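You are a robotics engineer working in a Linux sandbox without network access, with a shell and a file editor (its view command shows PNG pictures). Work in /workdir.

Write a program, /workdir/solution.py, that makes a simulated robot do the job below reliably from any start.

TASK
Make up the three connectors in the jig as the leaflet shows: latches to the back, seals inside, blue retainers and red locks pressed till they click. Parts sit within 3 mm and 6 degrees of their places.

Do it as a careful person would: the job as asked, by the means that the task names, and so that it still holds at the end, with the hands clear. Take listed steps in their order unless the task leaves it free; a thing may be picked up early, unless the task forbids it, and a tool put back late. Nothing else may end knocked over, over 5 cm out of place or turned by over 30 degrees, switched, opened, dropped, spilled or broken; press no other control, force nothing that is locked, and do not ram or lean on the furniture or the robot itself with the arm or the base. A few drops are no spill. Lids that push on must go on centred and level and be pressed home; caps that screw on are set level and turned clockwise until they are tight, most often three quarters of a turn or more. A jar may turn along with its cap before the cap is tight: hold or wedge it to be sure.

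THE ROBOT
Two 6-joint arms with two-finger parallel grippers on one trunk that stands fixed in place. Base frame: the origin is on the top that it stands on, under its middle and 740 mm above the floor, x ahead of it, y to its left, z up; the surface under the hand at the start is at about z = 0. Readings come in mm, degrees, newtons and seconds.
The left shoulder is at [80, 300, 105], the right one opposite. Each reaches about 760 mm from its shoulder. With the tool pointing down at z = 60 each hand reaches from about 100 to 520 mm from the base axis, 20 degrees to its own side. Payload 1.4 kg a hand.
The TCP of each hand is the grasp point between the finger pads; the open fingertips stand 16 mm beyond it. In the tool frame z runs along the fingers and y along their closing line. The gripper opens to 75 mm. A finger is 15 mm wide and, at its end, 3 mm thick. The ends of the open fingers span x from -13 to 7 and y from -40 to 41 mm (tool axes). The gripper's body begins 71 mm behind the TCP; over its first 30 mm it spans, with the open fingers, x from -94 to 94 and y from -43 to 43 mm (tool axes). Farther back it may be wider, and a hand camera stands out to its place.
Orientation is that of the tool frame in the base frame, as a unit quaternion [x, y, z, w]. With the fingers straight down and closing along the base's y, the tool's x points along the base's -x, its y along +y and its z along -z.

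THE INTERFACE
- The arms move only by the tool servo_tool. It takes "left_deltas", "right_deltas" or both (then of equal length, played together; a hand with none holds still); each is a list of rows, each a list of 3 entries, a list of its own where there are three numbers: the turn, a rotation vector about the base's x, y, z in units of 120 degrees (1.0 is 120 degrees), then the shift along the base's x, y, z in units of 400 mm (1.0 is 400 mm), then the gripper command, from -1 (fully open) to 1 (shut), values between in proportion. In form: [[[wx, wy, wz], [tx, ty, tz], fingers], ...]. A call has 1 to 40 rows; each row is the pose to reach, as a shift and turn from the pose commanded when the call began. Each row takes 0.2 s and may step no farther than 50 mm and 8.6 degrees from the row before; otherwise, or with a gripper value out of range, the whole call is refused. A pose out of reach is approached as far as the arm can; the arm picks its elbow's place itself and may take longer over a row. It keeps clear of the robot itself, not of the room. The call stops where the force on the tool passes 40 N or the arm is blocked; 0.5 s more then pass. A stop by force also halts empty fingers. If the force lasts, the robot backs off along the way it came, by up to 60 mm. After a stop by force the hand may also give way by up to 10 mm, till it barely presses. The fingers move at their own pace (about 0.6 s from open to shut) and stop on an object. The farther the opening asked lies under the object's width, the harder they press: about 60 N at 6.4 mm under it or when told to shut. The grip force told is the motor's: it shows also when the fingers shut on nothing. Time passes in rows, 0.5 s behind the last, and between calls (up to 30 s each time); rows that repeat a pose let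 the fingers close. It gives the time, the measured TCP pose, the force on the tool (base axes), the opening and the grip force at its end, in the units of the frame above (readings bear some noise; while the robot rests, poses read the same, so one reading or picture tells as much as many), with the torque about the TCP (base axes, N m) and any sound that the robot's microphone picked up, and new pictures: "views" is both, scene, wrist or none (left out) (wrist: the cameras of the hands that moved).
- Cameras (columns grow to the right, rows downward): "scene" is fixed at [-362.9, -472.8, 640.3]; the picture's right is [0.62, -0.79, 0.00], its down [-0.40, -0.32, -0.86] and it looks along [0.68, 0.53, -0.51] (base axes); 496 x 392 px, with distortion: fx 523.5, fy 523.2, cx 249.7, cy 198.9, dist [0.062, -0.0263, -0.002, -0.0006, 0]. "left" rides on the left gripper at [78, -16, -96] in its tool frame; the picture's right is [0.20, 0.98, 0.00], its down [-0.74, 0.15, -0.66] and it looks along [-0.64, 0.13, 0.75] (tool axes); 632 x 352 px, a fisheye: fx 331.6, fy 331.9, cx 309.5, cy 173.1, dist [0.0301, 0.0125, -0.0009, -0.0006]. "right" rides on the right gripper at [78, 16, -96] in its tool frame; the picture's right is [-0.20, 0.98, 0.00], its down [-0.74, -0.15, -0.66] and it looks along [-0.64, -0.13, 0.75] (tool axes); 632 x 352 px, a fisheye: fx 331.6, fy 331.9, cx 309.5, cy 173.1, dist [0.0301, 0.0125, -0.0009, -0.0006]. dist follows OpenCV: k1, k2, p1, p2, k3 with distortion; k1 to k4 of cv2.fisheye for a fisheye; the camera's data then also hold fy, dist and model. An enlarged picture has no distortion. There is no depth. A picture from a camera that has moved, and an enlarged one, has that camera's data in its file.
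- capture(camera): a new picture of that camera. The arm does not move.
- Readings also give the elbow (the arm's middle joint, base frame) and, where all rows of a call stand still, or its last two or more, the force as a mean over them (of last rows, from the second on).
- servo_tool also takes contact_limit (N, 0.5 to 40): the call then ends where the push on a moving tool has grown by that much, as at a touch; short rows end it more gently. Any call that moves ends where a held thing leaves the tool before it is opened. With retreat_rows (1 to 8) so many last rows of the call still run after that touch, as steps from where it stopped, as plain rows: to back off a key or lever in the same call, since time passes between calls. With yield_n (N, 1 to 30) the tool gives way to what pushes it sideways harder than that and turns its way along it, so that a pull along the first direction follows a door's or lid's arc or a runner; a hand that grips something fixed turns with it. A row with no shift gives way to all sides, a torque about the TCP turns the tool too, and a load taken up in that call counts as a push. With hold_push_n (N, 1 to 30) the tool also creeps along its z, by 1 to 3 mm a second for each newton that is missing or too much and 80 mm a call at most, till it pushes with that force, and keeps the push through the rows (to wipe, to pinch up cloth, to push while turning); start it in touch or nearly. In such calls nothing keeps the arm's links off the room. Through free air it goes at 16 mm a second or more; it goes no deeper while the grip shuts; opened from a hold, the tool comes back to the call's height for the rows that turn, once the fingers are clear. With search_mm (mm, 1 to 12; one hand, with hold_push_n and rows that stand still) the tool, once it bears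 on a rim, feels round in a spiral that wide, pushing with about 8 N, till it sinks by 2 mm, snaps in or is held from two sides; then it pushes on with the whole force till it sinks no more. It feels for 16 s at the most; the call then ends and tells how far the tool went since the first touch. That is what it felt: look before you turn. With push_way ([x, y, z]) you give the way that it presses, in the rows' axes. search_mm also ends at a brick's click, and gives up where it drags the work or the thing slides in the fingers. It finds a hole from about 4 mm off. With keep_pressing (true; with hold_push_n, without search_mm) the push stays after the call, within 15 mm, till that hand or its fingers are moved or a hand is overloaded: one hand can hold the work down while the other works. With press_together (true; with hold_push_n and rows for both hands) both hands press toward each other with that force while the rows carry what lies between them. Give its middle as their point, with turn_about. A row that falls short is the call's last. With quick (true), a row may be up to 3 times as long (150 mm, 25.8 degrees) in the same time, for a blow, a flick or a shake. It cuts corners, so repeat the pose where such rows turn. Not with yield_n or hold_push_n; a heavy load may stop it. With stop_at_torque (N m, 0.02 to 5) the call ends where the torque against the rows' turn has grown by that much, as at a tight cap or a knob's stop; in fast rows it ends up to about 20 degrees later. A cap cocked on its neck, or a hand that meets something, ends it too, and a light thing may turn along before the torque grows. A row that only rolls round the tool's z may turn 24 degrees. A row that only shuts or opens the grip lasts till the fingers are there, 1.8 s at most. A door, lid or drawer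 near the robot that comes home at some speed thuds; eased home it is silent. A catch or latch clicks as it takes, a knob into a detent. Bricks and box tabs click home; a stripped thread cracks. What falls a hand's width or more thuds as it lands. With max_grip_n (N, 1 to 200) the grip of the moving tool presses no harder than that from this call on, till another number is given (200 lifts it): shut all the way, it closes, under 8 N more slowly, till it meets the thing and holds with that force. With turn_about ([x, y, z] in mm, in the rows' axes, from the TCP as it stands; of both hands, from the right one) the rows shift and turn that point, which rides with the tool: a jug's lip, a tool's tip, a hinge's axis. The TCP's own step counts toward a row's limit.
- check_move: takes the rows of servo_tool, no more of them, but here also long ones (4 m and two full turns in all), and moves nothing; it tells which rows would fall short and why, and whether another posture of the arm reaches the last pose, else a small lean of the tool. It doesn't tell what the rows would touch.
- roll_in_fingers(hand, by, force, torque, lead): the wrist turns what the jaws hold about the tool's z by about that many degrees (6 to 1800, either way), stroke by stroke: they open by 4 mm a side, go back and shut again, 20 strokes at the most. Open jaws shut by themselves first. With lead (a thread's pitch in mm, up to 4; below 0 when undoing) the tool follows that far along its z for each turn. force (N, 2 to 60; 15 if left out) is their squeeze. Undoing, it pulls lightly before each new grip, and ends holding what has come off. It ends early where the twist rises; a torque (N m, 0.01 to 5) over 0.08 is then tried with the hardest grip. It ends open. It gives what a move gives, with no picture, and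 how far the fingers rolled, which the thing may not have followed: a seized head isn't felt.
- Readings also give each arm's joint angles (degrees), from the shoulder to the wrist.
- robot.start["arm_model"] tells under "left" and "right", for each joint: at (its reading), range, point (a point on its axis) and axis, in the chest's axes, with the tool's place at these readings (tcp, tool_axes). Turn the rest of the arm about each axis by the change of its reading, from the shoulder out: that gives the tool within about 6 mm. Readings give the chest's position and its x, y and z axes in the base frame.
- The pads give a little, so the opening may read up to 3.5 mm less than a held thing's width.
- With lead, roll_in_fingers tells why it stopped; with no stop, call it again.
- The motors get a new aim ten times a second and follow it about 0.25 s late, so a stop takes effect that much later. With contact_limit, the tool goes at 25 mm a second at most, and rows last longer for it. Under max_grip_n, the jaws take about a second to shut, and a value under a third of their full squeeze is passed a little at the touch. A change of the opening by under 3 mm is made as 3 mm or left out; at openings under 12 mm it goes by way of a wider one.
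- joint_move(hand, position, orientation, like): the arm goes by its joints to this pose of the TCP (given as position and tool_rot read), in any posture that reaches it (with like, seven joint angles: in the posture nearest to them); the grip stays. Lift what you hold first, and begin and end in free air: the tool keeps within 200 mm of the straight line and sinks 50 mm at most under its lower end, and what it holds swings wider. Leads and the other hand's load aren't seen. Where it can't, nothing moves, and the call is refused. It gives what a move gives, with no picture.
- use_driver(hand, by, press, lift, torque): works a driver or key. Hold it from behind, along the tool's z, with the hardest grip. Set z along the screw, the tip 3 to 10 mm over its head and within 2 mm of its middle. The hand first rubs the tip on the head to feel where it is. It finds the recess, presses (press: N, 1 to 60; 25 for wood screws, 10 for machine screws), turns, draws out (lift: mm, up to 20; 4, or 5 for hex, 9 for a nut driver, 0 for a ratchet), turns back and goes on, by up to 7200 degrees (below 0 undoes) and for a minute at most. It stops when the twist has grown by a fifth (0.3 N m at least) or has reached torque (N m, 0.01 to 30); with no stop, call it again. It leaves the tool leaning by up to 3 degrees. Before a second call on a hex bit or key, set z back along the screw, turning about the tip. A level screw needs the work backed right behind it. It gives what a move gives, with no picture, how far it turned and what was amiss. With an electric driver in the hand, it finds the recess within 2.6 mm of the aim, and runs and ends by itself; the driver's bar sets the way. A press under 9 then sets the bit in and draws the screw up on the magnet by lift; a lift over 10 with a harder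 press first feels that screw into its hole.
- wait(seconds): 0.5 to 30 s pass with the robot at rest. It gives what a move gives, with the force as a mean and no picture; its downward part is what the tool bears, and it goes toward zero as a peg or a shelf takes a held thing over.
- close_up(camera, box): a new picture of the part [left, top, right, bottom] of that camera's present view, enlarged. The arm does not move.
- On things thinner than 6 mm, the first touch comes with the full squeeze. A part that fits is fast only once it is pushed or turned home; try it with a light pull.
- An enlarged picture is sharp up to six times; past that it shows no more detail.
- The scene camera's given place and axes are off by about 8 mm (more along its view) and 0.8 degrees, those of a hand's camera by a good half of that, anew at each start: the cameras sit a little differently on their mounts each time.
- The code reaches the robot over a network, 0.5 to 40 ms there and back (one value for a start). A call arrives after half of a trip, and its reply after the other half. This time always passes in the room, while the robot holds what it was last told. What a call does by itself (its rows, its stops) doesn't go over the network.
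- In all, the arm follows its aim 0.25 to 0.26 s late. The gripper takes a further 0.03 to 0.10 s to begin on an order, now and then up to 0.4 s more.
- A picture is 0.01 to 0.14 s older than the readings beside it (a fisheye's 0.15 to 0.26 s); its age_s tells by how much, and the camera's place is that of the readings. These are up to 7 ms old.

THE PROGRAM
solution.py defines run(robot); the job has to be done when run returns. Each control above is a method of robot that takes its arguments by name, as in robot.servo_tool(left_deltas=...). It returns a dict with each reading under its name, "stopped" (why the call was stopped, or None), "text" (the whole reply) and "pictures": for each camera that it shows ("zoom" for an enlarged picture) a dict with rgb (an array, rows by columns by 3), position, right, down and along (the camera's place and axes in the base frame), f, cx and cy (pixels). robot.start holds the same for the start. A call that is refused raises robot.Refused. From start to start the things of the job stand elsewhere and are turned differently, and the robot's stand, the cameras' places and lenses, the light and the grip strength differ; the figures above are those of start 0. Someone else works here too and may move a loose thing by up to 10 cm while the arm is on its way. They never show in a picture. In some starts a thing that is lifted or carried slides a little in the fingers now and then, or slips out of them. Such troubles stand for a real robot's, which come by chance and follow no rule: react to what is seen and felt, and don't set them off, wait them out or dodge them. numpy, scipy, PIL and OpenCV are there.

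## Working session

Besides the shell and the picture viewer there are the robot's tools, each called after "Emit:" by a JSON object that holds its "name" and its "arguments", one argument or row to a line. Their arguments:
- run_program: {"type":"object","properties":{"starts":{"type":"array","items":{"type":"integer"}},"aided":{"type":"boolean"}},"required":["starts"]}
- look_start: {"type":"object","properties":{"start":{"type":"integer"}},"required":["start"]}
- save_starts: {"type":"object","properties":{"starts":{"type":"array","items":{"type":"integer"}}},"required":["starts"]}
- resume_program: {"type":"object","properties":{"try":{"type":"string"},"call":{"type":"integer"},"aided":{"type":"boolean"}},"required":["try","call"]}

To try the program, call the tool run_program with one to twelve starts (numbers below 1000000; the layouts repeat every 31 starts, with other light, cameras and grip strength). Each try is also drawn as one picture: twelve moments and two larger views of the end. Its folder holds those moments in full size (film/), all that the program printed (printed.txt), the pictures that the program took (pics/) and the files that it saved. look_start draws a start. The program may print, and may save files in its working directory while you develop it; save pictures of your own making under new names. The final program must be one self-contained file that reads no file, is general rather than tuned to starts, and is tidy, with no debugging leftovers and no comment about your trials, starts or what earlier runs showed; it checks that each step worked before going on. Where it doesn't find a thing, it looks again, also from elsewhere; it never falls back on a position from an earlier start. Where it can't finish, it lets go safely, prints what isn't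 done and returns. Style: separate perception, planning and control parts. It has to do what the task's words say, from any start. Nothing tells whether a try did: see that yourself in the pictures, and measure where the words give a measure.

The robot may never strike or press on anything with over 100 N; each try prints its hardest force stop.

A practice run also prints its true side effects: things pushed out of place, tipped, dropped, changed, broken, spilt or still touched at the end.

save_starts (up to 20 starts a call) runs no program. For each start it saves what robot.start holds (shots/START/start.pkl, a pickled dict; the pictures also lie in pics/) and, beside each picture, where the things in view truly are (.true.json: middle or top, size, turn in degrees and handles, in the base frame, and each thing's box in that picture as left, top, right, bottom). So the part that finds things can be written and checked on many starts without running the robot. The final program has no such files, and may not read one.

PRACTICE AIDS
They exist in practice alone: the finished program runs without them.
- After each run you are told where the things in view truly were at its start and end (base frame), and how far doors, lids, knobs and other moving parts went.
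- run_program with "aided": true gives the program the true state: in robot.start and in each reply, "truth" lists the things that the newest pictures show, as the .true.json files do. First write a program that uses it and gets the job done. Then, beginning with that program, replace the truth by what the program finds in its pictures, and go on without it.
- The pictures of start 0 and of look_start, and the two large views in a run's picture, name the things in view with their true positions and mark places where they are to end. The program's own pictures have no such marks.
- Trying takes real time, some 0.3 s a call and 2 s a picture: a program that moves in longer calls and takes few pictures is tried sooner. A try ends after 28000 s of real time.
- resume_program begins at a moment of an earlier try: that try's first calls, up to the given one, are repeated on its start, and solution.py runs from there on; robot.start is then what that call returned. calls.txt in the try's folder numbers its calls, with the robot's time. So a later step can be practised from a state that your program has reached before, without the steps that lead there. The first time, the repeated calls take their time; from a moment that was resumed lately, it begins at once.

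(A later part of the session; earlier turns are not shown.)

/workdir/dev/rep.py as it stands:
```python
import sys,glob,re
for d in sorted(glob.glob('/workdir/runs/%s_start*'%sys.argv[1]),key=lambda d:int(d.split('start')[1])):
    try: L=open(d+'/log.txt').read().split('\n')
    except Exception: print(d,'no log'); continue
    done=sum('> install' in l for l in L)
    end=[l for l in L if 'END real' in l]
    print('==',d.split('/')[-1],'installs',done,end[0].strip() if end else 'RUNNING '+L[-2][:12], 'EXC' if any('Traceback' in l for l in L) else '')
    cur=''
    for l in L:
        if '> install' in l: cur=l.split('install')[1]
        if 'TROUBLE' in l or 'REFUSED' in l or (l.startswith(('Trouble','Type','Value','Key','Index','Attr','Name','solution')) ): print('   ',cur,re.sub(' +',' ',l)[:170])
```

Emit:
{"name": "run_program", "arguments": {
  "starts": [34,38,41,44,46,48],
  "aided": true
}}

```text
start 34: the program ran to its end; ended at 1464 s after 1087 calls; force stops 1, the hardest at 40 N; side effects: none; picture: runs/038_start34/film.png
truly, at the start (base frame, mm): small connector housing middle [374.0, 267.0, 18.0], turned -121.0 degrees; small wire seal middle [325.0, 387.0, 5.0], turned -168.0 degrees; medium connector housing middle [194.0, 140.0, 15.0], turned 117.0 degrees; medium wire seal middle [157.0, 226.0, 5.0], turned 62.0 degrees; large connector housing middle [374.0, 200.0, 18.0], turned 68.0 degrees; large wire seal middle [391.0, 335.0, 5.0], turned -120.0 degrees; small retainer middle [213.0, -90.0, 7.0], turned -98.0 degrees; small latch lock middle [294.0, 299.0, 7.0], turned -5.0 degrees; medium retainer middle [123.0, 101.0, 7.0], turned 54.0 degrees; medium latch lock middle [171.0, 39.0, 5.0], turned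 -58.0 degrees; large retainer middle [271.0, -127.0, 7.0], turned -8.0 degrees; large latch lock middle [495.0, -116.0, 5.0], turned -131.0 degrees; brake hub middle [308.0, -375.0, 9.0], turned -180.0 degrees; yellow wire reel middle [315.0, -458.0, 23.0], turned 180.0 degrees; blue wire reel middle [226.0, -375.0, 23.0], turned -180.0 degrees; leaflet middle [575.0, 143.0, 133.0], turned -86.0 degrees
truly, at the end (base frame, mm): small connector housing middle [282.0, 230.0, 31.0], turned -90.0 degrees; medium connector housing middle [282.0, 155.0, 31.0], turned -90.0 degrees; large connector housing middle [282.0, 70.0, 31.0], turned -90.0 degrees; small retainer middle [275.0, 230.0, 50.0], turned -90.0 degrees; small latch lock middle [293.0, 230.0, 50.0], turned 93.0 degrees; medium retainer middle [275.0, 155.0, 50.0], turned 91.0 degrees; medium latch lock middle [293.0, 155.0, 50.0], turned 91.0 degrees; large retainer middle [275.0, 70.0, 50.0], turned -89.0 degrees; large latch lock middle [293.0, 70.0, 50.0], turned 91.0 degrees; blue wire reel middle [226.0, -375.0, 23.0], turned -180.0 degrees; white wire reel middle [226.0, -464.0, 23.0], turned -180.0 degrees; brake hub middle [308.0, -375.0, 9.0], turned -180.0 degrees; yellow wire reel middle [315.0, -458.0, 23.0], turned 180.0 degrees; brake hub middle [371.0, -512.0, 9.0], turned -180.0 degrees; brake hub middle [371.0, -585.0, 9.0], turned -180.0 degrees; wire guide middle [368.0, -658.0, 30.0], turned -90.0 degrees
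Trying again, as the seat of the small seal is not seen.
Trying again, as the small seal is no longer where it was.
Trying again, as the seat of the small seal is not seen.
All three connectors are made up.

start 38: the program ran to its end; ended at 839 s after 612 calls; force stops 0; side effects: none; picture: runs/038_start38/film.png
truly, at the start (base frame, mm): small connector housing middle [290.0, 586.0, 18.0], turned 135.0 degrees; small wire seal middle [195.0, 293.0, 5.0], turned -45.0 degrees; medium connector housing middle [221.0, 587.0, 18.0], turned 174.0 degrees; medium wire seal middle [288.0, 669.0, 5.0], turned -28.0 degrees; large connector housing middle [303.0, 513.0, 18.0], turned -156.0 degrees; large wire seal middle [128.0, 580.0, 5.0], turned -7.0 degrees; small retainer middle [255.0, 139.0, 7.0], turned 115.0 degrees; small latch lock middle [308.0, 132.0, 5.0], turned -144.0 degrees; medium retainer middle [130.0, 136.0, 7.0], turned -137.0 degrees; medium latch lock middle [210.0, 342.0, 5.0], turned -157.0 degrees; large retainer middle [307.0, -1.0, 7.0], turned -154.0 degrees; large latch lock middle [174.0, 210.0, 5.0], turned 141.0 degrees; leaflet middle [492.0, 306.0, 133.0], turned -95.0 degrees; brake hub middle [371.0, -312.0, 9.0], turned -180.0 degrees; yellow wire reel middle [315.0, -258.0, 23.0], turned 180.0 degrees; brake hub middle [371.0, -385.0, 9.0], turned -180.0 degrees
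truly, at the end (base frame, mm): small connector housing middle [282.0, 430.0, 31.0], turned -90.0 degrees; small wire seal middle [275.0, 430.0, 38.0], turned -90.0 degrees; medium connector housing middle [282.0, 355.0, 31.0], turned -90.0 degrees; medium wire seal middle [275.0, 355.0, 38.0], turned -90.0 degrees; large connector housing middle [282.0, 270.0, 31.0], turned -90.0 degrees; large wire seal middle [275.0, 269.0, 38.0], turned -90.0 degrees; small retainer middle [275.0, 430.0, 50.0], turned 90.0 degrees; small latch lock middle [293.0, 430.0, 50.0], turned 92.0 degrees; medium retainer middle [275.0, 355.0, 50.0], turned -90.0 degrees; medium latch lock middle [293.0, 355.0, 50.0], turned 88.0 degrees; large retainer middle [275.0, 270.0, 50.0], turned -89.0 degrees; large latch lock middle [293.0, 270.0, 50.0], turned 90.0 degrees; white wire reel middle [226.0, -264.0, 23.0], turned -180.0 degrees; yellow wire reel middle [315.0, -258.0, 23.0], turned 180.0 degrees; wire guide middle [368.0, -458.0, 30.0], turned -90.0 degrees; brake hub middle [371.0, -385.0, 9.0], turned -180.0 degrees
All three connectors are made up.

start 41: the program ran to its end; ended at 860 s after 617 calls; force stops 0; side effects: none; picture: runs/038_start41/film.png
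truly, at the start (base frame, mm): small connector housing middle [140.0, 167.0, 18.0], turned 76.0 degrees; small wire seal middle [322.0, 324.0, 5.0], turned -166.0 degrees; medium connector housing middle [387.0, 264.0, 18.0], turned -92.0 degrees; medium wire seal middle [146.0, 526.0, 5.0], turned 1.0 degrees; large connector housing middle [299.0, 490.0, 18.0], turned -32.0 degrees; large wire seal middle [178.0, 368.0, 5.0], turned 150.0 degrees; small retainer middle [330.0, 370.0, 7.0], turned 117.0 degrees; small latch lock middle [204.0, 134.0, 5.0], turned 36.0 degrees; medium retainer middle [198.0, 215.0, 7.0], turned 86.0 degrees; medium latch lock middle [158.0, 61.0, 5.0], turned -142.0 degrees; large retainer middle [80.0, 65.0, 7.0], turned -148.0 degrees; large latch lock middle [100.0, 126.0, 5.0], turned 90.0 degrees; yellow wire reel middle [315.0, -358.0, 23.0], turned 180.0 degrees; brake hub middle [308.0, -275.0, 9.0], turned -180.0 degrees; leaflet middle [541.0, 225.0, 133.0], turned -95.0 degrees; brake hub middle [371.0, -412.0, 9.0], turned -180.0 degrees
truly, at the end (base frame, mm): small connector housing middle [282.0, 330.0, 31.0], turned -90.0 degrees; medium connector housing middle [282.0, 255.0, 31.0], turned -90.0 degrees; large connector housing middle [282.0, 170.0, 31.0], turned -90.0 degrees; large wire seal middle [275.0, 170.0, 38.0], turned 90.0 degrees; small retainer middle [275.0, 330.0, 50.0], turned 90.0 degrees; small latch lock middle [293.0, 330.0, 50.0], turned 89.0 degrees; medium retainer middle [275.0, 255.0, 50.0], turned 90.0 degrees; medium latch lock middle [293.0, 255.0, 50.0], turned 91.0 degrees; large retainer middle [275.0, 170.0, 50.0], turned 90.0 degrees; large latch lock middle [293.0, 170.0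, 50.0], turned 90.0 degrees; white wire reel middle [226.0, -364.0, 23.0], turned -180.0 degrees; blue wire reel middle [226.0, -275.0, 23.0], turned -180.0 degrees; yellow wire reel middle [315.0, -358.0, 23.0], turned 180.0 degrees; brake hub middle [308.0, -275.0, 9.0], turned -180.0 degrees; brake hub middle [371.0, -412.0, 9.0], turned -180.0 degrees; brake hub middle [371.0, -485.0, 9.0], turned -180.0 degrees
All three connectors are made up.

start 44: the program ran to its end; ended at 1375 s after 1024 calls; force stops 0; side effects: none; picture: runs/038_start44/film.png
truly, at the start (base frame, mm): small connector housing middle [167.0, 486.0, 18.0], turned -167.0 degrees; small wire seal middle [345.0, 164.0, 5.0], turned 105.0 degrees; medium connector housing middle [328.0, 210.0, 18.0], turned 178.0 degrees; medium wire seal middle [124.0, 100.0, 5.0], turned -75.0 degrees; large connector housing middle [372.0, 389.0, 18.0], turned -115.0 degrees; large wire seal middle [205.0, 393.0, 5.0], turned -174.0 degrees; small retainer middle [241.0, -119.0, 7.0], turned -128.0 degrees; small latch lock middle [216.0, -35.0, 5.0], turned -25.0 degrees; medium retainer middle [302.0, -90.0, 7.0], turned -154.0 degrees; medium latch lock middle [388.0, 186.0, 5.0], turned 138.0 degrees; large retainer middle [178.0, 219.0, 7.0], turned 130.0 degrees; large latch lock middle [195.0, 108.0, 5.0], turned 96.0 degrees; brake hub middle [308.0, -375.0, 9.0], turned -180.0 degrees; leaflet middle [555.0, 191.0, 133.0], turned -87.0 degrees; yellow wire reel middle [315.0, -458.0, 23.0], turned 180.0 degrees; blue wire reel middle [226.0, -375.0, 23.0], turned -180.0 degrees
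truly, at the end (base frame, mm): small connector housing middle [282.0, 230.0, 31.0], turned -90.0 degrees; medium connector housing middle [282.0, 155.0, 31.0], turned -90.0 degrees; large connector housing middle [282.0, 70.0, 31.0], turned -90.0 degrees; small retainer middle [275.0, 230.0, 50.0], turned -90.0 degrees; small latch lock middle [293.0, 230.0, 50.0], turned 89.0 degrees; medium retainer middle [275.0, 155.0, 50.0], turned -90.0 degrees; medium latch lock middle [293.0, 155.0, 50.0], turned 90.0 degrees; large retainer middle [275.0, 70.0, 50.0], turned 90.0 degrees; large latch lock middle [293.0, 70.0, 50.0], turned 89.0 degrees; blue wire reel middle [226.0, -375.0, 23.0], turned -180.0 degrees; white wire reel middle [226.0, -464.0, 23.0], turned -180.0 degrees; brake hub middle [308.0, -375.0, 9.0], turned -180.0 degrees; yellow wire reel middle [315.0, -458.0, 23.0], turned 180.0 degrees; brake hub middle [371.0, -512.0, 9.0], turned -180.0 degrees; brake hub middle [371.0, -585.0, 9.0], turned -180.0 degrees; wire guide middle [368.0, -658.0, 30.0], turned -90.0 degrees
Trying again, as the small retainer is no longer where it was.
Trying again, as the seat of the small retainer is not seen.
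Trying again, as the seat of the small retainer is not seen.
All three connectors are made up.

start 46: the program ran to its end; ended at 1705 s after 1336 calls; force stops 0; side effects: none; picture: runs/038_start46/film.png
truly, at the start (base frame, mm): small connector housing middle [380.0, 346.0, 18.0], turned 74.0 degrees; small wire seal middle [339.0, 216.0, 5.0], turned 83.0 degrees; medium connector housing middle [457.0, 456.0, 18.0], turned 152.0 degrees; medium wire seal middle [201.0, 106.0, 5.0], turned -121.0 degrees; large connector housing middle [253.0, 363.0, 18.0], turned 34.0 degrees; large wire seal middle [197.0, 286.0, 5.0], turned 91.0 degrees; small retainer middle [268.0, -170.0, 7.0], turned 156.0 degrees; small latch lock middle [317.0, 289.0, 5.0], turned 80.0 degrees; medium retainer middle [155.0, -114.0, 7.0], turned 51.0 degrees; medium latch lock middle [214.0, 451.0, 5.0], turned -47.0 degrees; large retainer middle [123.0, 27.0, 7.0], turned 139.0 degrees; large latch lock middle [384.0, 277.0, 5.0], turned -170.0 degrees; brake hub middle [308.0, -375.0, 9.0], turned -180.0 degrees; yellow wire reel middle [315.0, -458.0, 23.0], turned 180.0 degrees; blue wire reel middle [226.0, -375.0, 23.0], turned -180.0 degrees; brake hub middle [371.0, -512.0, 9.0], turned -180.0 degrees
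truly, at the end (base frame, mm): small connector housing middle [282.0, 230.0, 31.0], turned -90.0 degrees; medium connector housing middle [282.0, 155.0, 31.0], turned -90.0 degrees; large connector housing middle [282.0, 70.0, 31.0], turned -90.0 degrees; small retainer middle [275.0, 230.0, 50.0], turned 90.0 degrees; small latch lock middle [293.0, 230.0, 50.0], turned 90.0 degrees; medium retainer middle [275.0, 155.0, 50.0], turned 90.0 degrees; medium latch lock middle [293.0, 155.0, 50.0], turned 90.0 degrees; large retainer middle [275.0, 70.0, 50.0], turned -90.0 degrees; large latch lock middle [293.0, 70.0, 50.0], turned 93.0 degrees; blue wire reel middle [226.0, -375.0, 23.0], turned -180.0 degrees; white wire reel middle [226.0, -464.0, 23.0], turned -180.0 degrees; brake hub middle [308.0, -375.0, 9.0], turned -180.0 degrees; yellow wire reel middle [315.0, -458.0, 23.0], turned 180.0 degrees; brake hub middle [371.0, -512.0, 9.0], turned -180.0 degrees; brake hub middle [371.0, -585.0, 9.0], turned -180.0 degrees; leaflet middle [542.0, -650.0, 133.0], turned -90.0 degrees
Trying again, as the medium housing is no longer where it was.
Trying again, as the medium housing is no longer where it was.
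Trying again, as the seat of the large retainer is not seen.
Trying again, as the seat of the large retainer is not seen.
Trying again, as the seat of the large retainer is not seen.
Trying again, as the right arm was stopped: out of reach.
Trying again, as the large lock is no longer where it was.
Trying again, as the seat of the small retainer is not seen.
Trying again, as the small retainer is no longer where it was.
Trying again, as the seat of the small retainer is not seen.
All three connectors are made up.

start 48: the program ran to its end; ended at 1771 s after 1305 calls; force stops 0; side effects: none; picture: runs/038_start48/film.png
truly, at the start (base frame, mm): small connector housing middle [190.0, 552.0, 18.0], turned -7.0 degrees; small wire seal middle [192.0, 98.0, 5.0], turned 122.0 degrees; medium connector housing middle [257.0, 394.0, 18.0], turned -74.0 degrees; medium wire seal middle [313.0, 336.0, 5.0], turned -156.0 degrees; large connector housing middle [183.0, 323.0, 18.0], turned 17.0 degrees; small retainer middle [182.0, 191.0, 7.0], turned 37.0 degrees; small latch lock middle [150.0, 40.0, 5.0], turned 124.0 degrees; medium retainer middle [243.0, -201.0, 7.0], turned 169.0 degrees; medium latch lock middle [376.0, -32.0, 5.0], turned 129.0 degrees; large retainer middle [252.0, -72.0, 7.0], turned 63.0 degrees; large latch lock middle [96.0, 36.0, 5.0], turned -75.0 degrees; brake hub middle [308.0, -375.0, 9.0], turned -180.0 degrees; leaflet middle [528.0, 144.0, 133.0], turned -90.0 degrees; yellow wire reel middle [315.0, -458.0, 23.0], turned 180.0 degrees; blue wire reel middle [226.0, -375.0, 23.0], turned -180.0 degrees; brake hub middle [371.0, -512.0, 9.0], turned -180.0 degrees
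truly, at the end (base frame, mm): small connector housing middle [282.0, 230.0, 31.0], turned -90.0 degrees; small wire seal middle [275.0, 230.0, 38.0], turned 90.0 degrees; medium connector housing middle [282.0, 155.0, 31.0], turned -90.0 degrees; medium wire seal middle [275.0, 156.0, 38.0], turned -90.0 degrees; large connector housing middle [282.0, 70.0, 31.0], turned -90.0 degrees; small retainer middle [275.0, 230.0, 50.0], turned 90.0 degrees; small latch lock middle [293.0, 230.0, 50.0], turned 91.0 degrees; medium retainer middle [275.0, 155.0, 50.0], turned 91.0 degrees; medium latch lock middle [293.0, 155.0, 50.0], turned 91.0 degrees; large retainer middle [275.0, 70.0, 50.0], turned 90.0 degrees; large latch lock middle [293.0, 70.0, 50.0], turned 90.0 degrees; blue wire reel middle [226.0, -375.0, 23.0], turned -180.0 degrees; white wire reel middle [226.0, -464.0, 23.0], turned -180.0 degrees; brake hub middle [308.0, -375.0, 9.0], turned -180.0 degrees; yellow wire reel middle [315.0, -458.0, 23.0], turned 180.0 degrees; brake hub middle [371.0, -512.0, 9.0], turned -180.0 degrees
Trying again, as the seat of the small seal is not seen.
Trying again, as the small seal is no longer where it was.
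Trying again, as a finger came down on something at the small seal.
All three connectors are made up.
```

```bash
cd /workdir; ls; ls dev | head -100; python dev/rep.py 038 2>&1 | tail -80
```

```text
dev
pics
runs
shots
solution.py
start0
tmp
an1.py
an2.py
an3.py
an4.py
an5.py
an6.py
an7.py
an8.py
an9.py
bak
base0.py
base1.py
cal1.py
cal2.py
cal3.py
ck1.py
ck2.py
ck3.py
ck4.py
d_exp.py
d_log.py
d_res.py
e1.py
e2.py
e3.py
e3b.py
e4.py
e5.py
e6.py
ear.py
ed.py
fin1.py
fin2.py
fin3.py
good037
kin_test.py
lib.py
mk.sh
mont.py
o.png
order.txt
p0_head.py
p1_shape.py
p1b_things.py
p2_kin.py
p3_vision.py
p4_find.py
p5_plan.py
p6_arm.py
p7_bench.py
p8_job.py
rack.py
rack2.py
rack3.py
rep.py
rs.sh
sc1.py
sc2.py
sc3.py
sc4.py
sc5.py
sc6.py
sc7.py
sc8.py
sc9.py
shapes_cal.py
show.sh
st.py
t1.py
t2.py
t20.py
t21.py
t22.py
t23.py
t24.py
t25.py
t3.py
t4.py
t5.py
t6.py
t7.py
t8.py
t9.py
tools.py
unused.py
== 038_start34 installs 14 1087 1463.9  END real 2317 cpu 274 pics 287 rss 585 
     (seal, 0)  665 837.0 # TROUBLE the seat of the small seal is not seen
     (seal, 0)  672 847.9 # TROUBLE the left arm was stopped: stopped in row 2 (left hand): the force on the tool passed its limit at 40 N (the readings are from after the stop); the co
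     (seal, 0)  679 855.5 # TROUBLE the small seal is no longer where it was
     (seal, 0)  682 859.0 # TROUBLE the seat of the small seal is not seen
     (seal, 0)  686 862.2 # TROUBLE the seat of the small seal is not seen
     (seal, 0)  690 865.7 # TROUBLE the seat of the small seal is not seen
     (seal, 0)  726 894.7 # TROUBLE the seat of the small seal is not seen
     (seal, 0)  739 913.2 # TROUBLE the seat of the small retainer is not seen
     (seal, 0)  743 915.3 # TROUBLE the seat of the small retainer is not seen
     (seal, 0)  747 918.6 # TROUBLE the seat of the small retainer is not seen
     (housing, 0)  748 918.6 # TROUBLE the small housing is not seen in its seat
     (housing, 0)  752 925.9 # TROUBLE the small housing is not seen in its seat
     (housing, 0)  757 935.3 # TROUBLE the small housing is not seen in its seat
== 038_start38 installs 12 612  839.1  END real 1185 cpu 104 pics 162 rss 615 
== 038_start41 installs 12 617  859.8  END real 1179 cpu 77 pics 149 rss 596 
== 038_start44 installs 15 1024 1374.9  END real 2111 cpu 177 pics 260 rss 622 
     (retainer, 0)  569 797.4 # TROUBLE the small retainer is no longer where it was
     (retainer, 0)  710 935.6 # TROUBLE the seat of the small retainer is not seen
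     (retainer, 0)  739 972.9 # TROUBLE the seat of the small retainer is not seen
     (retainer, 0)  752 989.1 # TROUBLE the seat of the small retainer is not seen
     (retainer, 0)  756 991.3 # TROUBLE the seat of the small retainer is not seen
     (retainer, 0)  761 998.0 # TROUBLE the seat of the small retainer is not seen
     (housing, 0)  762 998.0 # TROUBLE the small housing is not seen in its seat
     (housing, 0)  766 1003.6 # TROUBLE the small housing is not seen in its seat
     (housing, 0)  770 1009.3 # TROUBLE the small housing is not seen in its seat
== 038_start46 installs 15 1336 1704.8  END real 2770 cpu 309 pics 363 rss 571 
     (housing, 1)  216 255.0 # TROUBLE the medium housing is not seen in its seat
     (housing, 1)  221 259.7 # TROUBLE the medium housing is not seen in its seat
     (housing, 1)  225 264.7 # TROUBLE the medium housing is not seen in its seat
     (housing, 1)  311 350.5 # TROUBLE the medium housing is no longer where it was
     (housing, 1)  314 354.3 # TROUBLE the seat of the medium housing is not seen
     (housing, 1)  318 356.8 # TROUBLE the medium housing is not seen in its seat
     (housing, 1)  322 360.6 # TROUBLE the medium housing is not seen in its seat
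     (housing, 1)  352 418.8 # TROUBLE the medium housing is no longer where it was
     (housing, 1)  355 422.5 # TROUBLE the medium housing is not seen in its seat
     (retainer, 2)  437 543.7 # TROUBLE the seat of the large retainer is not seen
     (retainer, 2)  466 582.2 # TROUBLE the seat of the large retainer is not seen
     (retainer, 2)  493 625.5 # TROUBLE the seat of the large retainer is not seen
     (retainer, 2)  589 748.1 # TROUBLE the right arm was stopped: out of reach
     (lock, 2)  646 840.1 # TROUBLE the large lock is no longer where it was
     (retainer, 0)  914 1190.7 # TROUBLE the seat of the small retainer is not seen
     (retainer, 0)  927 1208.6 # TROUBLE the small retainer is no longer where it was
     (retainer, 0)  930 1212.7 # TROUBLE the seat of the small retainer is not seen
     (retainer, 0)  934 1215.2 # TROUBLE the seat of the small retainer is not seen
     (retainer, 0)  938 1220.3 # TROUBLE the seat of the small retainer is not seen
     (retainer, 0)  979 1270.1 # TROUBLE the seat of the small retainer is not seen
     (retainer, 0)  992 1287.8 # TROUBLE the seat of the small retainer is not seen
     (retainer, 0)  997 1292.2 # TROUBLE the seat of the small retainer is not seen
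     (retainer, 0) 1001 1295.5 # TROUBLE the seat of the small retainer is not seen
     (housing, 0) 1002 1295.5 # TROUBLE the small housing is not seen in its seat
     (housing, 0) 1006 1300.0 # TROUBLE the small housing is not seen in its seat
     (housing, 0) 1010 1307.1 # TROUBLE the small housing is not seen in its seat
== 038_start48 installs 14 1305 1771.1  END real 2914 cpu 425 pics 355 rss 645 
     (seal, 0)  431 571.5 # TROUBLE the seat of the small seal is not seen
     (seal, 0)  444 589.5 # TROUBLE the small seal is no longer where it was
     (seal, 0)  447 593.2 # TROUBLE the seat of the small seal is not seen
     (seal, 0)  451 595.9 # TROUBLE the seat of the small seal is not seen
     (seal, 0)  455 599.0 # TROUBLE the seat of the small seal is not seen
     (seal, 0)  472 635.7 # TROUBLE the seat of the small seal is not seen
     (seal, 0)  476 639.6 # TROUBLE the seat of the small seal is not seen
     (seal, 0)  481 645.7 # TROUBLE the seat of the small seal is not seen
     (seal, 0)  497 679.8 # TROUBLE the seat of the small seal is not seen
     (seal, 0)  501 684.5 # TROUBLE the seat of the small seal is not seen
     (seal, 0)  505 687.5 # TROUBLE the seat of the small seal is not seen
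     (seal, 0)  538 733.4 # TROUBLE the seat of the small seal is not seen
     (seal, 0)  542 737.0 # TROUBLE the seat of the small seal is not seen
     (seal, 0)  546 739.1 # TROUBLE the seat of the small seal is not seen
     (seal, 0)  558 762.6 # TROUBLE a finger came down on something at the small seal
     (seal, 0)  564 770.9 # TROUBLE the seat of the small retainer is not seen
     (seal, 0)  568 774.7 # TROUBLE the seat of the small retainer is not seen
     (seal, 0)  572 778.2 # TROUBLE the seat of the small retainer is not seen
     (housing, 0)  573 778.2 # TROUBLE the small housing is not seen in its seat
     (housing, 0)  578 788.0 # TROUBLE the small housing is not seen in its seat
     (housing, 0)  582 792.7 # TROUBLE the small housing is not seen in its seat
     (seal, 0)  760 1027.0 # TROUBLE the seat of the small seal is not seen
     (seal, 0)  764 1029.9 # TROUBLE the small seal is not seen in its seat
     (seal, 0)  768 1035.2 # TROUBLE the small seal is not seen in its seat
```

```bash
cd /workdir; mkdir -p dev/good038; for p in $(cat dev/order.txt); do cp dev/$p* dev/good038/ 2>/dev/null; done; ls dev/good038; cat dev/mk.sh; cat dev/show.sh; wc -l dev/good038/*
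```

```text
p0_head.py
p1_shape.py
p1b_things.py
p2_kin.py
p3_vision.py
p4_find.py
p5_plan.py
p6_arm.py
p7_bench.py
p8_job.py
#!/bin/bash
cd /workdir; (for f in $(cat dev/order.txt) "$@"; do cat dev/$f.py; done) > solution.py; python -c "import ast;ast.parse(open('solution.py').read())"; wc -l solution.py
#!/bin/bash
# show.sh run start from to [width]
awk -v a=$3 -v b=$4 '$1+0>=a && $1+0<=b' /workdir/runs/$1_start$2/log.txt | grep -v "= push\|^ \+File" | sed 's/  */ /g' | cut -c1-${5:-170}
    88 dev/good038/p0_head.py
   113 dev/good038/p1_shape.py
   133 dev/good038/p1b_things.py
    63 dev/good038/p2_kin.py
   274 dev/good038/p3_vision.py
   185 dev/good038/p4_find.py
   626 dev/good038/p5_plan.py
   207 dev/good038/p6_arm.py
   188 dev/good038/p7_bench.py
   430 dev/good038/p8_job.py
  2307 total
```

```bash
cd /workdir; cat dev/p0_head.py dev/p8_job.py
```

```text
"""Make up the three connectors in the jig as the leaflet shows.

The file has four parts: geometry (the shapes of the things), perception (finding those shapes in
pictures), planning (kinematics, grasps and clearances) and control (the arms and the job's steps).
Lengths are in mm, angles in degrees; poses are 4 x 4 matrices.
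"""
from contextlib import suppress
from copy import copy
from functools import lru_cache
from itertools import combinations, permutations, product

import cv2
import numpy as np
from scipy.optimize import least_squares
from scipy.spatial import ConvexHull
from scipy.spatial.transform import Rotation

X, Y, Z = np.eye(3)
DOWN = np.diag([-1.0, 1.0, -1.0])           # the hand with its fingers down and its camera toward the robot
FINGERTIP = np.array([7.0, 0.0, 16.0])      # the corner of the fingers' ends that the camera sees
TIP_CORNERS = np.array([[7.0, 0.0, 16.0], [-4.0, 0.0, 16.0]])
PINCH = np.array([0.0, 0.0, 13.0])          # where small parts are held
WIDEST = 74.0                               # the fingers' widest opening
WRIST = np.array([-42.0, 0.0, -165.0])      # about where the wrist's axes meet


# ======================================================================================== geometry

def turn(axis, degrees):
    return Rotation.from_rotvec(np.asarray(axis, float) * degrees, degrees=True).as_matrix()


def rotvec(rot):
    return Rotation.from_matrix(rot).as_rotvec(degrees=True)


def pose(position=(0, 0, 0), rot=np.eye(3)):
    out = np.eye(4)
    out[:3, :3], out[:3, 3] = rot, position
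    return out


def inverse(frame):
    return pose(-frame[:3, :3].T @ frame[:3, 3], frame[:3, :3].T)


def apply(frame, points):
    return np.asarray(points, float) @ frame[:3, :3].T + frame[:3, 3]


def nudged(frame, shift=(0, 0, 0), spin=(0, 0, 0), about=None):
    """The pose turned by a rotation vector about a point (its origin by default), then shifted."""
    about = frame[:3, 3] if about is None else about
    rot = turn(spin, 1.0)
    return pose(rot @ (frame[:3, 3] - about) + about + shift, rot @ frame[:3, :3])


def difference(goal, frame):
    """The shift and the rotation vector that take frame to goal."""
    return goal[:3, 3] - frame[:3, 3], rotvec(goal[:3, :3] @ frame[:3, :3].T)


def length(vector):
    return float(np.linalg.norm(vector))


def unit(vectors):
    return vectors / (np.linalg.norm(vectors, axis=-1, keepdims=True) + 1e-12)


def heading(vector):
    return float(np.degrees(np.arctan2(vector[1], vector[0])))


def wrap(degrees, period=360.0):
    return (degrees + period / 2) % period - period / 2


def upward(rot):
    """Which of a thing's own six directions points most nearly up."""
    axis = np.abs(rot[2, :3]).argmax()
    return np.eye(3)[axis] * np.sign(rot[2, axis])


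def levelled(rot):
    """The rotation, turned by as little as will make one of its axes point straight up."""
    up = rot @ upward(rot)
    return turn(unit(np.cross(up, Z)), np.degrees(np.arccos(min(1.0, up[2])))) @ rot


class Gauge:
    """Takes the close pictures that guide and check the steps, and keeps the scene up to date with them."""

    def __init__(self, bench):
        self.bench, self.scene = bench, bench.scene

    def locate(self, arm, part, radius, leniency):
        """Find a loose part again, close to where it was last seen. While it is hidden, it is taken to be there."""
        scene, frame, shape = self.scene, self.scene.parts[part], shape_of(part)
        view = self.bench.see(arm.zoom(apply(frame, shape.middle), 28 + radius), part)
        if Outline(view, shape, frame).weight.sum() < 10:
            return frame
        alike = [shape_of(other) for other in STEPS if other[0] == part[0] == "lock" and other not in scene.seated]
        fit, *rivals = find_again(view, [shape] + [other for other in alike if other is not shape], frame, radius)
        for rival in best(rivals):
            if convincing(rival) and rival.score > fit.score + 0.05:
                scene.enter((part[0], SHAPES[part[0]].index(rival.shape)), rival.frame)
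                raise Trouble(f"another one was taken for the {name_of(part)}")
        if not convincing(fit, leniency) and not convincing(fit, support=9):
            del scene.parts[part]
            raise Trouble(f"the {name_of(part)} is no longer where it was")
        scene.parts[part] = fit.frame
        return fit.frame

    def in_hand(self, arm, part, guess, view=None, swings=(0,)):
        """The pose of a held part in the hand's frame."""
        view = copy(view or arm.zoom(apply(arm.hand @ guess, shape_of(part).middle), 34))
        view.frame, view.blockers = arm.model.camera_on_hand, [(fingers_shape(arm.opening), np.eye(4), 0.8)]
        held = find_held(view, part, guess, swings)
        if held is None:
            raise Trouble(f"the {name_of(part)} is not seen in the fingers")
        arm.load = part, held
        return held

    def receiver(self, view, part):
        """The pose of what takes a part."""
        shape, frame = self.scene.receiver(part)
        own = shape, LEAFLET, shape_of(("housing", part[1])), shape_of(("retainer", part[1]))
        view.blockers += [(other, place, 0.4) for other, place in self.scene.things(part) if other not in own]
        fit = track(view, shape, frame, 5, (1.5, 0.4 if shape is JIG else 1.0))
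        if fit.score < 0.6:
            raise Trouble(f"the seat of the {name_of(part)} is not seen")
        return fit.frame

    def sight_seat(self, arm, part, held):
        """Measure a held part and its seat in one picture. Returns both."""
        middle = (apply(arm.hand @ held, shape_of(part).middle) + self.scene.seat(part)[:3, 3]) / 2
        view = arm.zoom(middle, 45)
        held = self.in_hand(arm, part, held, view)
        view.blockers += [(shape_of(part), arm.hand @ held, 0.6)]
        return held, self.receiver(view, part) @ seat_in_receiver(part)

    def measure_gap(self, arm, part):
        """How far a part stands over its seat, measured against what takes it."""
        shape, seat = shape_of(part), self.scene.seat(part)
        view = arm.zoom(apply(seat, shape.middle), 40)
        view.blockers += [(shape, seat, 0.6), (shape, self.scene.parts.get(part, seat), 0.6)]
        receiver = self.receiver(view, part)
        view.blockers = view.blockers[:1] + view.blockers[3:] + [(self.scene.receiver(part)[0], receiver, -0.2)]
        seat = receiver @ seat_in_receiver(part)
        frame = find_seated(view, part, seat)
        if frame is None:
            raise Trouble(f"the {name_of(part)} is not seen in its seat")
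        self.scene.parts[part] = self.scene.seat(part) @ inverse(seat) @ frame
        return (apply(frame, shape.middle) - apply(seat, shape.middle))[2]

    def gap_to_seat(self, arm, part):
        """The gap under a part, seen from where the hand is or else from elsewhere; infinite if it isn't there."""
        for attempt in range(3):
            if not attempt or self.bench.look_at(arm, apply(self.scene.seat(part), shape_of(part).middle)):
                with suppress(Trouble):
                    return self.measure_gap(arm, part)
        return np.inf

    def nest_is_empty(self, arm, size):
        """Whether a housing that was seated is missed in three views, whatever it wears by now."""
        part = "retainer", size
        seat = self.scene.seat(part)
        for _ in range(3):
            if not self.bench.look_at(arm, seat[:3, 3]):
                return False
            view = arm.zoom(seat[:3, 3], 40)
            view.blockers.append((shape_of(part), seat, 0.6))
            with suppress(Trouble):
                self.receiver(view, part)
                return False
        return True


class Handling:
    """What a hand does with a part."""
    SQUEEZE = {"housing": 35, "seal": 14, "retainer": 45, "lock": 14}       # N

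    def __init__(self, bench, gauge):
        self.bench, self.scene, self.gauge = bench, bench.scene, gauge
        self.offered = {}       # the parts that were brought to their seats: by which arm, after how many clicks

    def come_over(self, arm, part, hand, opening):
        """Bring the hand over a pose at a part, and find the part from there."""
        hover = arm.model.solve(withdrawn(arm.model, hand, LIFT), margin=1)
        if hover is None:
            raise Trouble(f"the {name_of(part)} is out of reach")
        arm.set_fingers(opening)
        self.bench.travel(arm, hover)
        return self.gauge.locate(arm, part, 14, 0.12)

    def drag(self, arm, part, rot, side, shift):
        """Draw a part over the table, with a fingertip pressed on top of it."""
        hand, tip = touch_pose(part, self.scene.parts[part], rot, side)
        hand, tip = touch_pose(part, self.come_over(arm, part, hand, WIDEST if side else 30), rot, side)
        if not side:
            arm.set_fingers(0, 20)
        arm.settle(withdrawn(arm.model, hand, 10), tip, 1.0)
        arm.descend(hand)
        arm.push(hand, tip, -4 * Z)
        del self.scene.parts[part]
        for aim in range(10, int(length(shift)) + 30, 8):
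            surplus = max(0, aim - length(shift))
            arm.push(nudged(hand, (aim - surplus) * unit(shift)), tip, -4 * Z + (2 + 0.3 * surplus) * unit(shift))
            moved = (apply(arm.hand, tip) - apply(hand, tip)) * (1, 1, 0)
            if moved @ unit(shift) > length(shift) - 3 or arm.over(hand, tip) < -5:
                break
        arm.push(arm.hand, tip, 2 * Z)
        arm.lift(LIFT)
        arm.set_fingers(50)

    def straddle(self, arm, part, grasp):
        """Bring the open fingers down round a part. Returns the part's pose in the hand once they will have shut."""
        frame = self.come_over(arm, part, self.scene.parts[part] @ grasp.frame, grasp.opening)
        if not np.isfinite(self.bench.access(arm, part).discomfort(frame @ grasp.frame, grasp.opening, tolerance=1.2)):
            raise Trouble(f"there is less room at the {name_of(part)} than it seemed")
        room, allowance = min(3.0, 0.25 * (grasp.closed.opening - grasp.width)), np.zeros(3)
        limits = np.array((1.5, room, 3.5) if part[0] == "lock" else (2.5, room, 1.6))
        for leniency in (1.0, 1.2, 1.5):
            goal = nudged(frame @ grasp.frame, allowance)
            rise = apply(frame, shape_of(part).points)[:, 2].max() - apply(goal, FINGERTIP * Z)[2] + 6
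            arm.settle(withdrawn(arm.model, goal, rise), PINCH, 1.2)
            arm.descend(goal)
            if arm.over(goal, PINCH) > 6:
                raise Trouble(f"a finger came down on something at the {name_of(part)}")
            frame = self.gauge.locate(arm, part, 6, 0.2)
            miss, closing = apply(arm.hand, PINCH) - apply(frame @ grasp.frame, PINCH), goal[:3, 1]
            if (np.abs(np.array([np.cross(closing, Z), closing, Z]) @ miss) < leniency * limits).all():
                return nudged(inverse(grasp.closed.frame), -(miss @ goal[:3, :3]) * (1, 0, 1))
            allowance += 0.5 * (apply(goal, PINCH) - allowance - apply(arm.hand, PINCH))
            arm.lift(rise + 8)
        raise Trouble(f"the fingers would not settle round the {name_of(part)}")

    def pick(self, arm, part, grasp):
        """Take a part from the table and lift it. Returns its pose in the hand."""
        held = self.straddle(arm, part, grasp)
        arm.relax()
        arm.set_fingers(0, self.SQUEEZE[part[0]])
        if not -5 < arm.opening - grasp.width < 2.5:
            arm.set_fingers(grasp.opening)
            del self.scene.parts[part]
            raise Trouble(f"the fingers did not close on the {name_of(part)}")
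        arm.load = part, held
        arm.lift(LIFT)
        return self.gauge.in_hand(arm, part, held)

    def carry(self, arm, part, held, places, height):
        """Carry a part to a height over the place that the arm reaches best. Returns the index of that place."""
        access = self.bench.access(arm, part)
        costs = [access.discomfort(nudged(place @ inverse(held), 10 * Z), arm.opening, height - 10) + 0.5 * index
                 for index, place in enumerate(places)]
        index = int(np.argmin(costs))
        joints = arm.model.solve(nudged(places[index] @ inverse(held), height * Z), margin=1)
        if joints is None or not np.isfinite(costs[index]):
            raise Trouble(f"the {name_of(part)} can't be brought there as it is held")
        self.bench.travel(arm, joints, part, apply(held, shape_of(part).points), floor=20)
        return index

    def let_go(self, arm):
        arm.load = None
        arm.set_fingers(arm.opening + 12)
        arm.lift(38)

    def set_down(self, arm, part, held, place):
        """Put a held part on the table."""
        self.carry(arm, part, held, [place], LIFT)
        with suppress(Trouble):
            held = self.gauge.in_hand(arm, part, held)
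        arm.slide(nudged(clear_of_table(place, inverse(held)) @ inverse(held), -1.0 * Z), pace=0.2)
        shape = shape_of(part)
        self.scene.parts[part] = resting(shape, levelled(place[:3, :3]), apply(arm.hand @ held, shape.middle))
        self.let_go(arm)

    def turn_lock(self, arm, part, held):
        """Swing a lock between the fingers, against the edge of the jig's plate, till it points along them."""
        for _ in range(4):
            angle = lock_angle(held)
            if angle < 10:
                return held
            plan = plan_swing(self.scene, part, held, self.bench.access(arm, part), arm.opening)
            if plan is None:
                break
            edge, tilt = plan
            outset = swing_pose(edge, held, tilt, 4)
            self.carry(arm, part, held, [outset @ held], 24)
            arm.settle(nudged(outset, 10 * Z), held[:3, 3], 1.5)
            arm.descend(outset)
            arm.set_fingers(0, 4)
            arm.slide(swing_pose(edge, held, tilt), pace=0.15)
            force, back = 2.2, edge[:3, 1]
            while angle > 4 and force < 9:
                aim = angle - min(5, angle - 2)
                arm.push(swing_pose(edge, swung(held, aim), min(tilt, aim)), held[:3, 3], -force * back)
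                angle = swing_angle(edge, arm.hand, held, angle)
                force = max(0.5, force + 0.11 * (angle - aim))
            arm.slide(nudged(arm.hand, 6 * back), pace=0.2)
            arm.set_fingers(0, 25)
            arm.lift(22)
            held = self.gauge.in_hand(arm, part, swung(held, max(angle, 0)), swings=(0, -10, 10, 20))
        raise Trouble(f"the {name_of(part)} would not swing in the fingers")

    def line_up(self, arm, part, held, seat, twin):
        """Bring a held part right over its seat, by sight. Returns both as last seen."""
        for _ in range(3):
            arm.settle(nudged(seat @ twin @ inverse(held), (DEPTHS[part[0]] + 7) * Z), held[:3, 3], 0.6)
            held, seat = self.gauge.sight_seat(arm, part, held)
            shift, spin = difference(seat @ twin, arm.hand @ held)
            if length(shift[:2]) < 0.9 and length(spin) < 2.0:
                break
        return held, seat

    def insert(self, arm, part, held):
        """Put a held part into its seat as far as the fingers allow, and let go."""
        kind, depth, clicks = part[0], DEPTHS[part[0]], self.bench.clicks
        if entry(part, held) < 3.2:
            raise Trouble(f"the {name_of(part)} sits too deep between the fingers")
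        self.offered[part] = arm, clicks
        mouths = [nudged(self.scene.seat(part), depth * Z) @ twin for twin in twins(part)]
        twin = twins(part)[self.carry(arm, part, held, mouths, 24)]
        arm.failures.append(nudged(self.scene.seat(part) @ twin @ inverse(held), 19 * Z))
        for offset in ((0, 0), (1.3, 0), (-1.3, 0), (0, 1.3), (0, -1.3)):
            held, seat = self.line_up(arm, part, *self.gauge.sight_seat(arm, part, held), twin)
            goal, point, spare = seat @ twin @ inverse(held), held[:3, 3], depth - entry(part, held)
            goal = nudged(goal, spare * Z + goal[:3, :2] @ offset)
            arm.descend(goal)
            if arm.over(goal, point) > 0.8:
                arm.push(goal, point, -4 * Z)
            if arm.over(goal, point) < np.clip(entry(part, held) - 1.8, 1.2, 3):
                break
            arm.lift(16)
        else:
            raise Trouble(f"the {name_of(part)} does not go into its seat")
        arm.failures.pop()
        self.scene.parts[part], arm.load = nudged(self.scene.seat(part), spare * Z), None
        if kind == "retainer":
            arm.press(goal, point, 26)
        elif kind == "housing" and arm.over(goal, point) > 1.5:
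            arm.press(goal, point, 14)
        if kind != "retainer" and self.bench.clicks == clicks:
            arm.push(nudged(goal, max(0, arm.over(goal, point)) * Z), point, (0 if kind == "seal" else 1.5) * Z)
        self.let_go(arm)

    def press_with_tips(self, arm, part):
        """Push a part home with the ends of the shut fingers."""
        goal, tip = plan_press(self.scene, part, self.bench.access(arm, part), arm.hand)
        arm.set_fingers(0, 20)
        self.bench.travel(arm, arm.reach(nudged(goal, 34 * Z), arm.model.solve(goal)))
        arm.settle(nudged(goal, 18 * Z), tip)
        arm.descend(goal)
        arm.press(goal, tip, 14 if part[0] == "seal" else 34)
        arm.lift(36)
        arm.set_fingers(50)

    def clear_hand(self, arm, lean):
        """Get the hand up into free air, and put down what it still holds."""
        if arm.load is None and arm.grip == 1 and arm.opening > 6:
            arm.set_fingers(arm.opening + 12)
        if apply(arm.hand, PINCH)[2] < 90:
            arm.lift(30, lean)
        if arm.load is not None:
            part, held = arm.load
            self.scene.parts.pop(part, None)
            arm.set_fingers(0, self.SQUEEZE[part[0]])
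            if arm.opening > 6:
                plan = plan_parking(self.scene, part, held, arm.hand, self.bench.access(arm, part), arm.opening)
                if plan is None:
                    raise Trouble(f"there is no free place for the {name_of(part)}")
                self.set_down(arm, part, held, *plan)
            arm.load = None
        arm.set_fingers(50)

    def recover(self, arm):
        """After a mishap: leave an arm empty and in free air."""
        for lean in (0, 0.3, 0.8):
            with suppress(Trouble):
                return self.clear_hand(arm, lean)
        arm.load = None
        with suppress(Trouble):
            arm.set_fingers(60)


class Job:
    """Fits the parts in their order, checks each one, and begins anew where something goes wrong."""
    ATTEMPTS, SEARCHES = 24, 3      # for one part

    def __init__(self, bench):
        self.bench, self.scene, self.gauge = bench, bench.scene, Gauge(bench)
        self.handling = Handling(bench, self.gauge)
        self.arm = None                         # the arm at work
        self.fumbles, self.mishaps = 0, 0       # picks that failed in a row; all that went wrong with the present part

    def employ(self, arm):
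        self.arm = arm
        self.bench.enlist(arm)
        return arm

    def search(self, part):
        """Look for a part unless its place is known: from where the hand is, then all round. Tells if it is known."""
        if part not in self.scene.parts and self.arm:
            self.bench.inspect(self.arm, [part[0]], 300, True, [])
        self.bench.survey([part])
        return part in self.scene.parts

    def choose(self, planner, part):
        """Plan with the arms that are calibrated; failing that, or after several mishaps, with both."""
        arms = self.bench.arms
        both = {name: self.bench.access(arm, part) for name, arm in arms.items()}
        ready = {name: access for name, access in both.items() if arms[name].calibrated or self.mishaps > 2}
        return planner(self.scene, part, ready) or (planner(self.scene, part, both) if ready != both else None)

    def fetch(self, part):
        """Put a part into its seat, or else move it to where it can be taken better."""
        plan = self.choose(plan_fetch, part)
        drag = self.choose(plan_drag, part) if plan is None or self.fumbles >= 2 else None
        if plan is None and drag is None:
            del self.scene.parts[part]
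            raise Trouble(f"there is no way to fetch the {name_of(part)}")
        arm = self.employ(self.bench.arms[(drag or plan)[0]])
        if drag:
            self.fumbles = 0
            arm.failures.append(touch_pose(part, self.scene.parts[part], *drag[1:3])[0])
            return self.handling.drag(arm, part, *drag[1:])
        _, grasp, place = plan
        self.fumbles += 1
        arm.failures.append(self.scene.parts[part] @ grasp.frame)
        held = self.handling.pick(arm, part, grasp)
        self.fumbles = 0
        arm.failures.pop()
        if place is not None:
            self.handling.set_down(arm, part, held, place)
        else:
            self.handling.insert(arm, part, self.handling.turn_lock(arm, part, held) if part[0] == "lock" else held)

    def make_fast(self, part):
        """Press a part that was brought to its seat till it is home. Tells whether it is in its seat at all."""
        seat = self.scene.seat(part)
        if part not in self.handling.offered or length(self.scene.parts.get(part, seat)[:3, 3] - seat[:3, 3]) > 30:
            return False
        arm, clicks = self.handling.offered[part]
        self.employ(arm)
        snaps = part[0] in ("retainer", "lock")
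        for attempt in range(4):
            gap, clicked = self.gauge.gap_to_seat(arm, part), snaps and self.bench.clicks > clicks
            if gap > DEPTHS[part[0]] - 1 and not clicked:
                self.scene.parts.pop(part, None)
                return False
            if clicked and (gap < 1.5 or attempt) if snaps else gap < 1.3:
                self.scene.parts[part] = seat
                self.scene.seated.add(part)
                return True
            self.handling.press_with_tips(arm, part)
        raise Trouble(f"the {name_of(part)} does not go home")

    def still_stands(self, size):
        """Check on a housing that was seated. If it has left its nest, it is to be fitted anew."""
        housing = "housing", size
        with suppress(Trouble):
            if housing in self.scene.seated:
                if self.gauge.nest_is_empty(self.employ(self.handling.offered[housing][0]), size):
                    self.scene.lose(size)
                    return False
        return True

    def install(self, part):
        """Bring a part to its seat and make it fast, unless its housing turns out to be gone."""
        self.mishaps, searches = 0, 0
        for arm in self.bench.arms.values():
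            arm.failures.clear()
        for _ in range(self.ATTEMPTS):
            try:
                if self.make_fast(part):
                    return
                if self.search(part):
                    self.fetch(part)
                else:
                    searches += 1
            except Trouble as trouble:
                print(f"Trying again, as {trouble}.")
                self.mishaps += 1
                if self.arm:
                    self.handling.recover(self.arm)
                if self.mishaps % 3 == 0 and not self.still_stands(part[1]):
                    return
            if searches == self.SEARCHES:
                raise Trouble(f"the {name_of(part)} was not found")
        raise Trouble(f"the {name_of(part)} could not be fitted")

    def pending(self):
        return [part for part in STEPS if part not in self.scene.seated]

    def make_up(self):
        """Go through the steps, and at the end see that all the connectors still stand."""
        for _ in range(2 * len(STEPS)):
            if self.pending():
                self.install(self.pending()[0])
            elif all(map(self.still_stands, range(3))):
                return


def run(robot):
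    bench = Bench(robot)
    job = Job(bench)
    try:
        bench.prepare()
        bench.survey(STEPS, 2)
        job.make_up()
    except Trouble as trouble:
        print(f"Stopped, as {trouble}.")
    for arm in bench.arms.values():
        with suppress(Trouble):
            bench.park(arm)
    undone = ", ".join(map(name_of, job.pending()))
    print(f"Not fitted: {undone}." if undone else "All three connectors are made up.")
```

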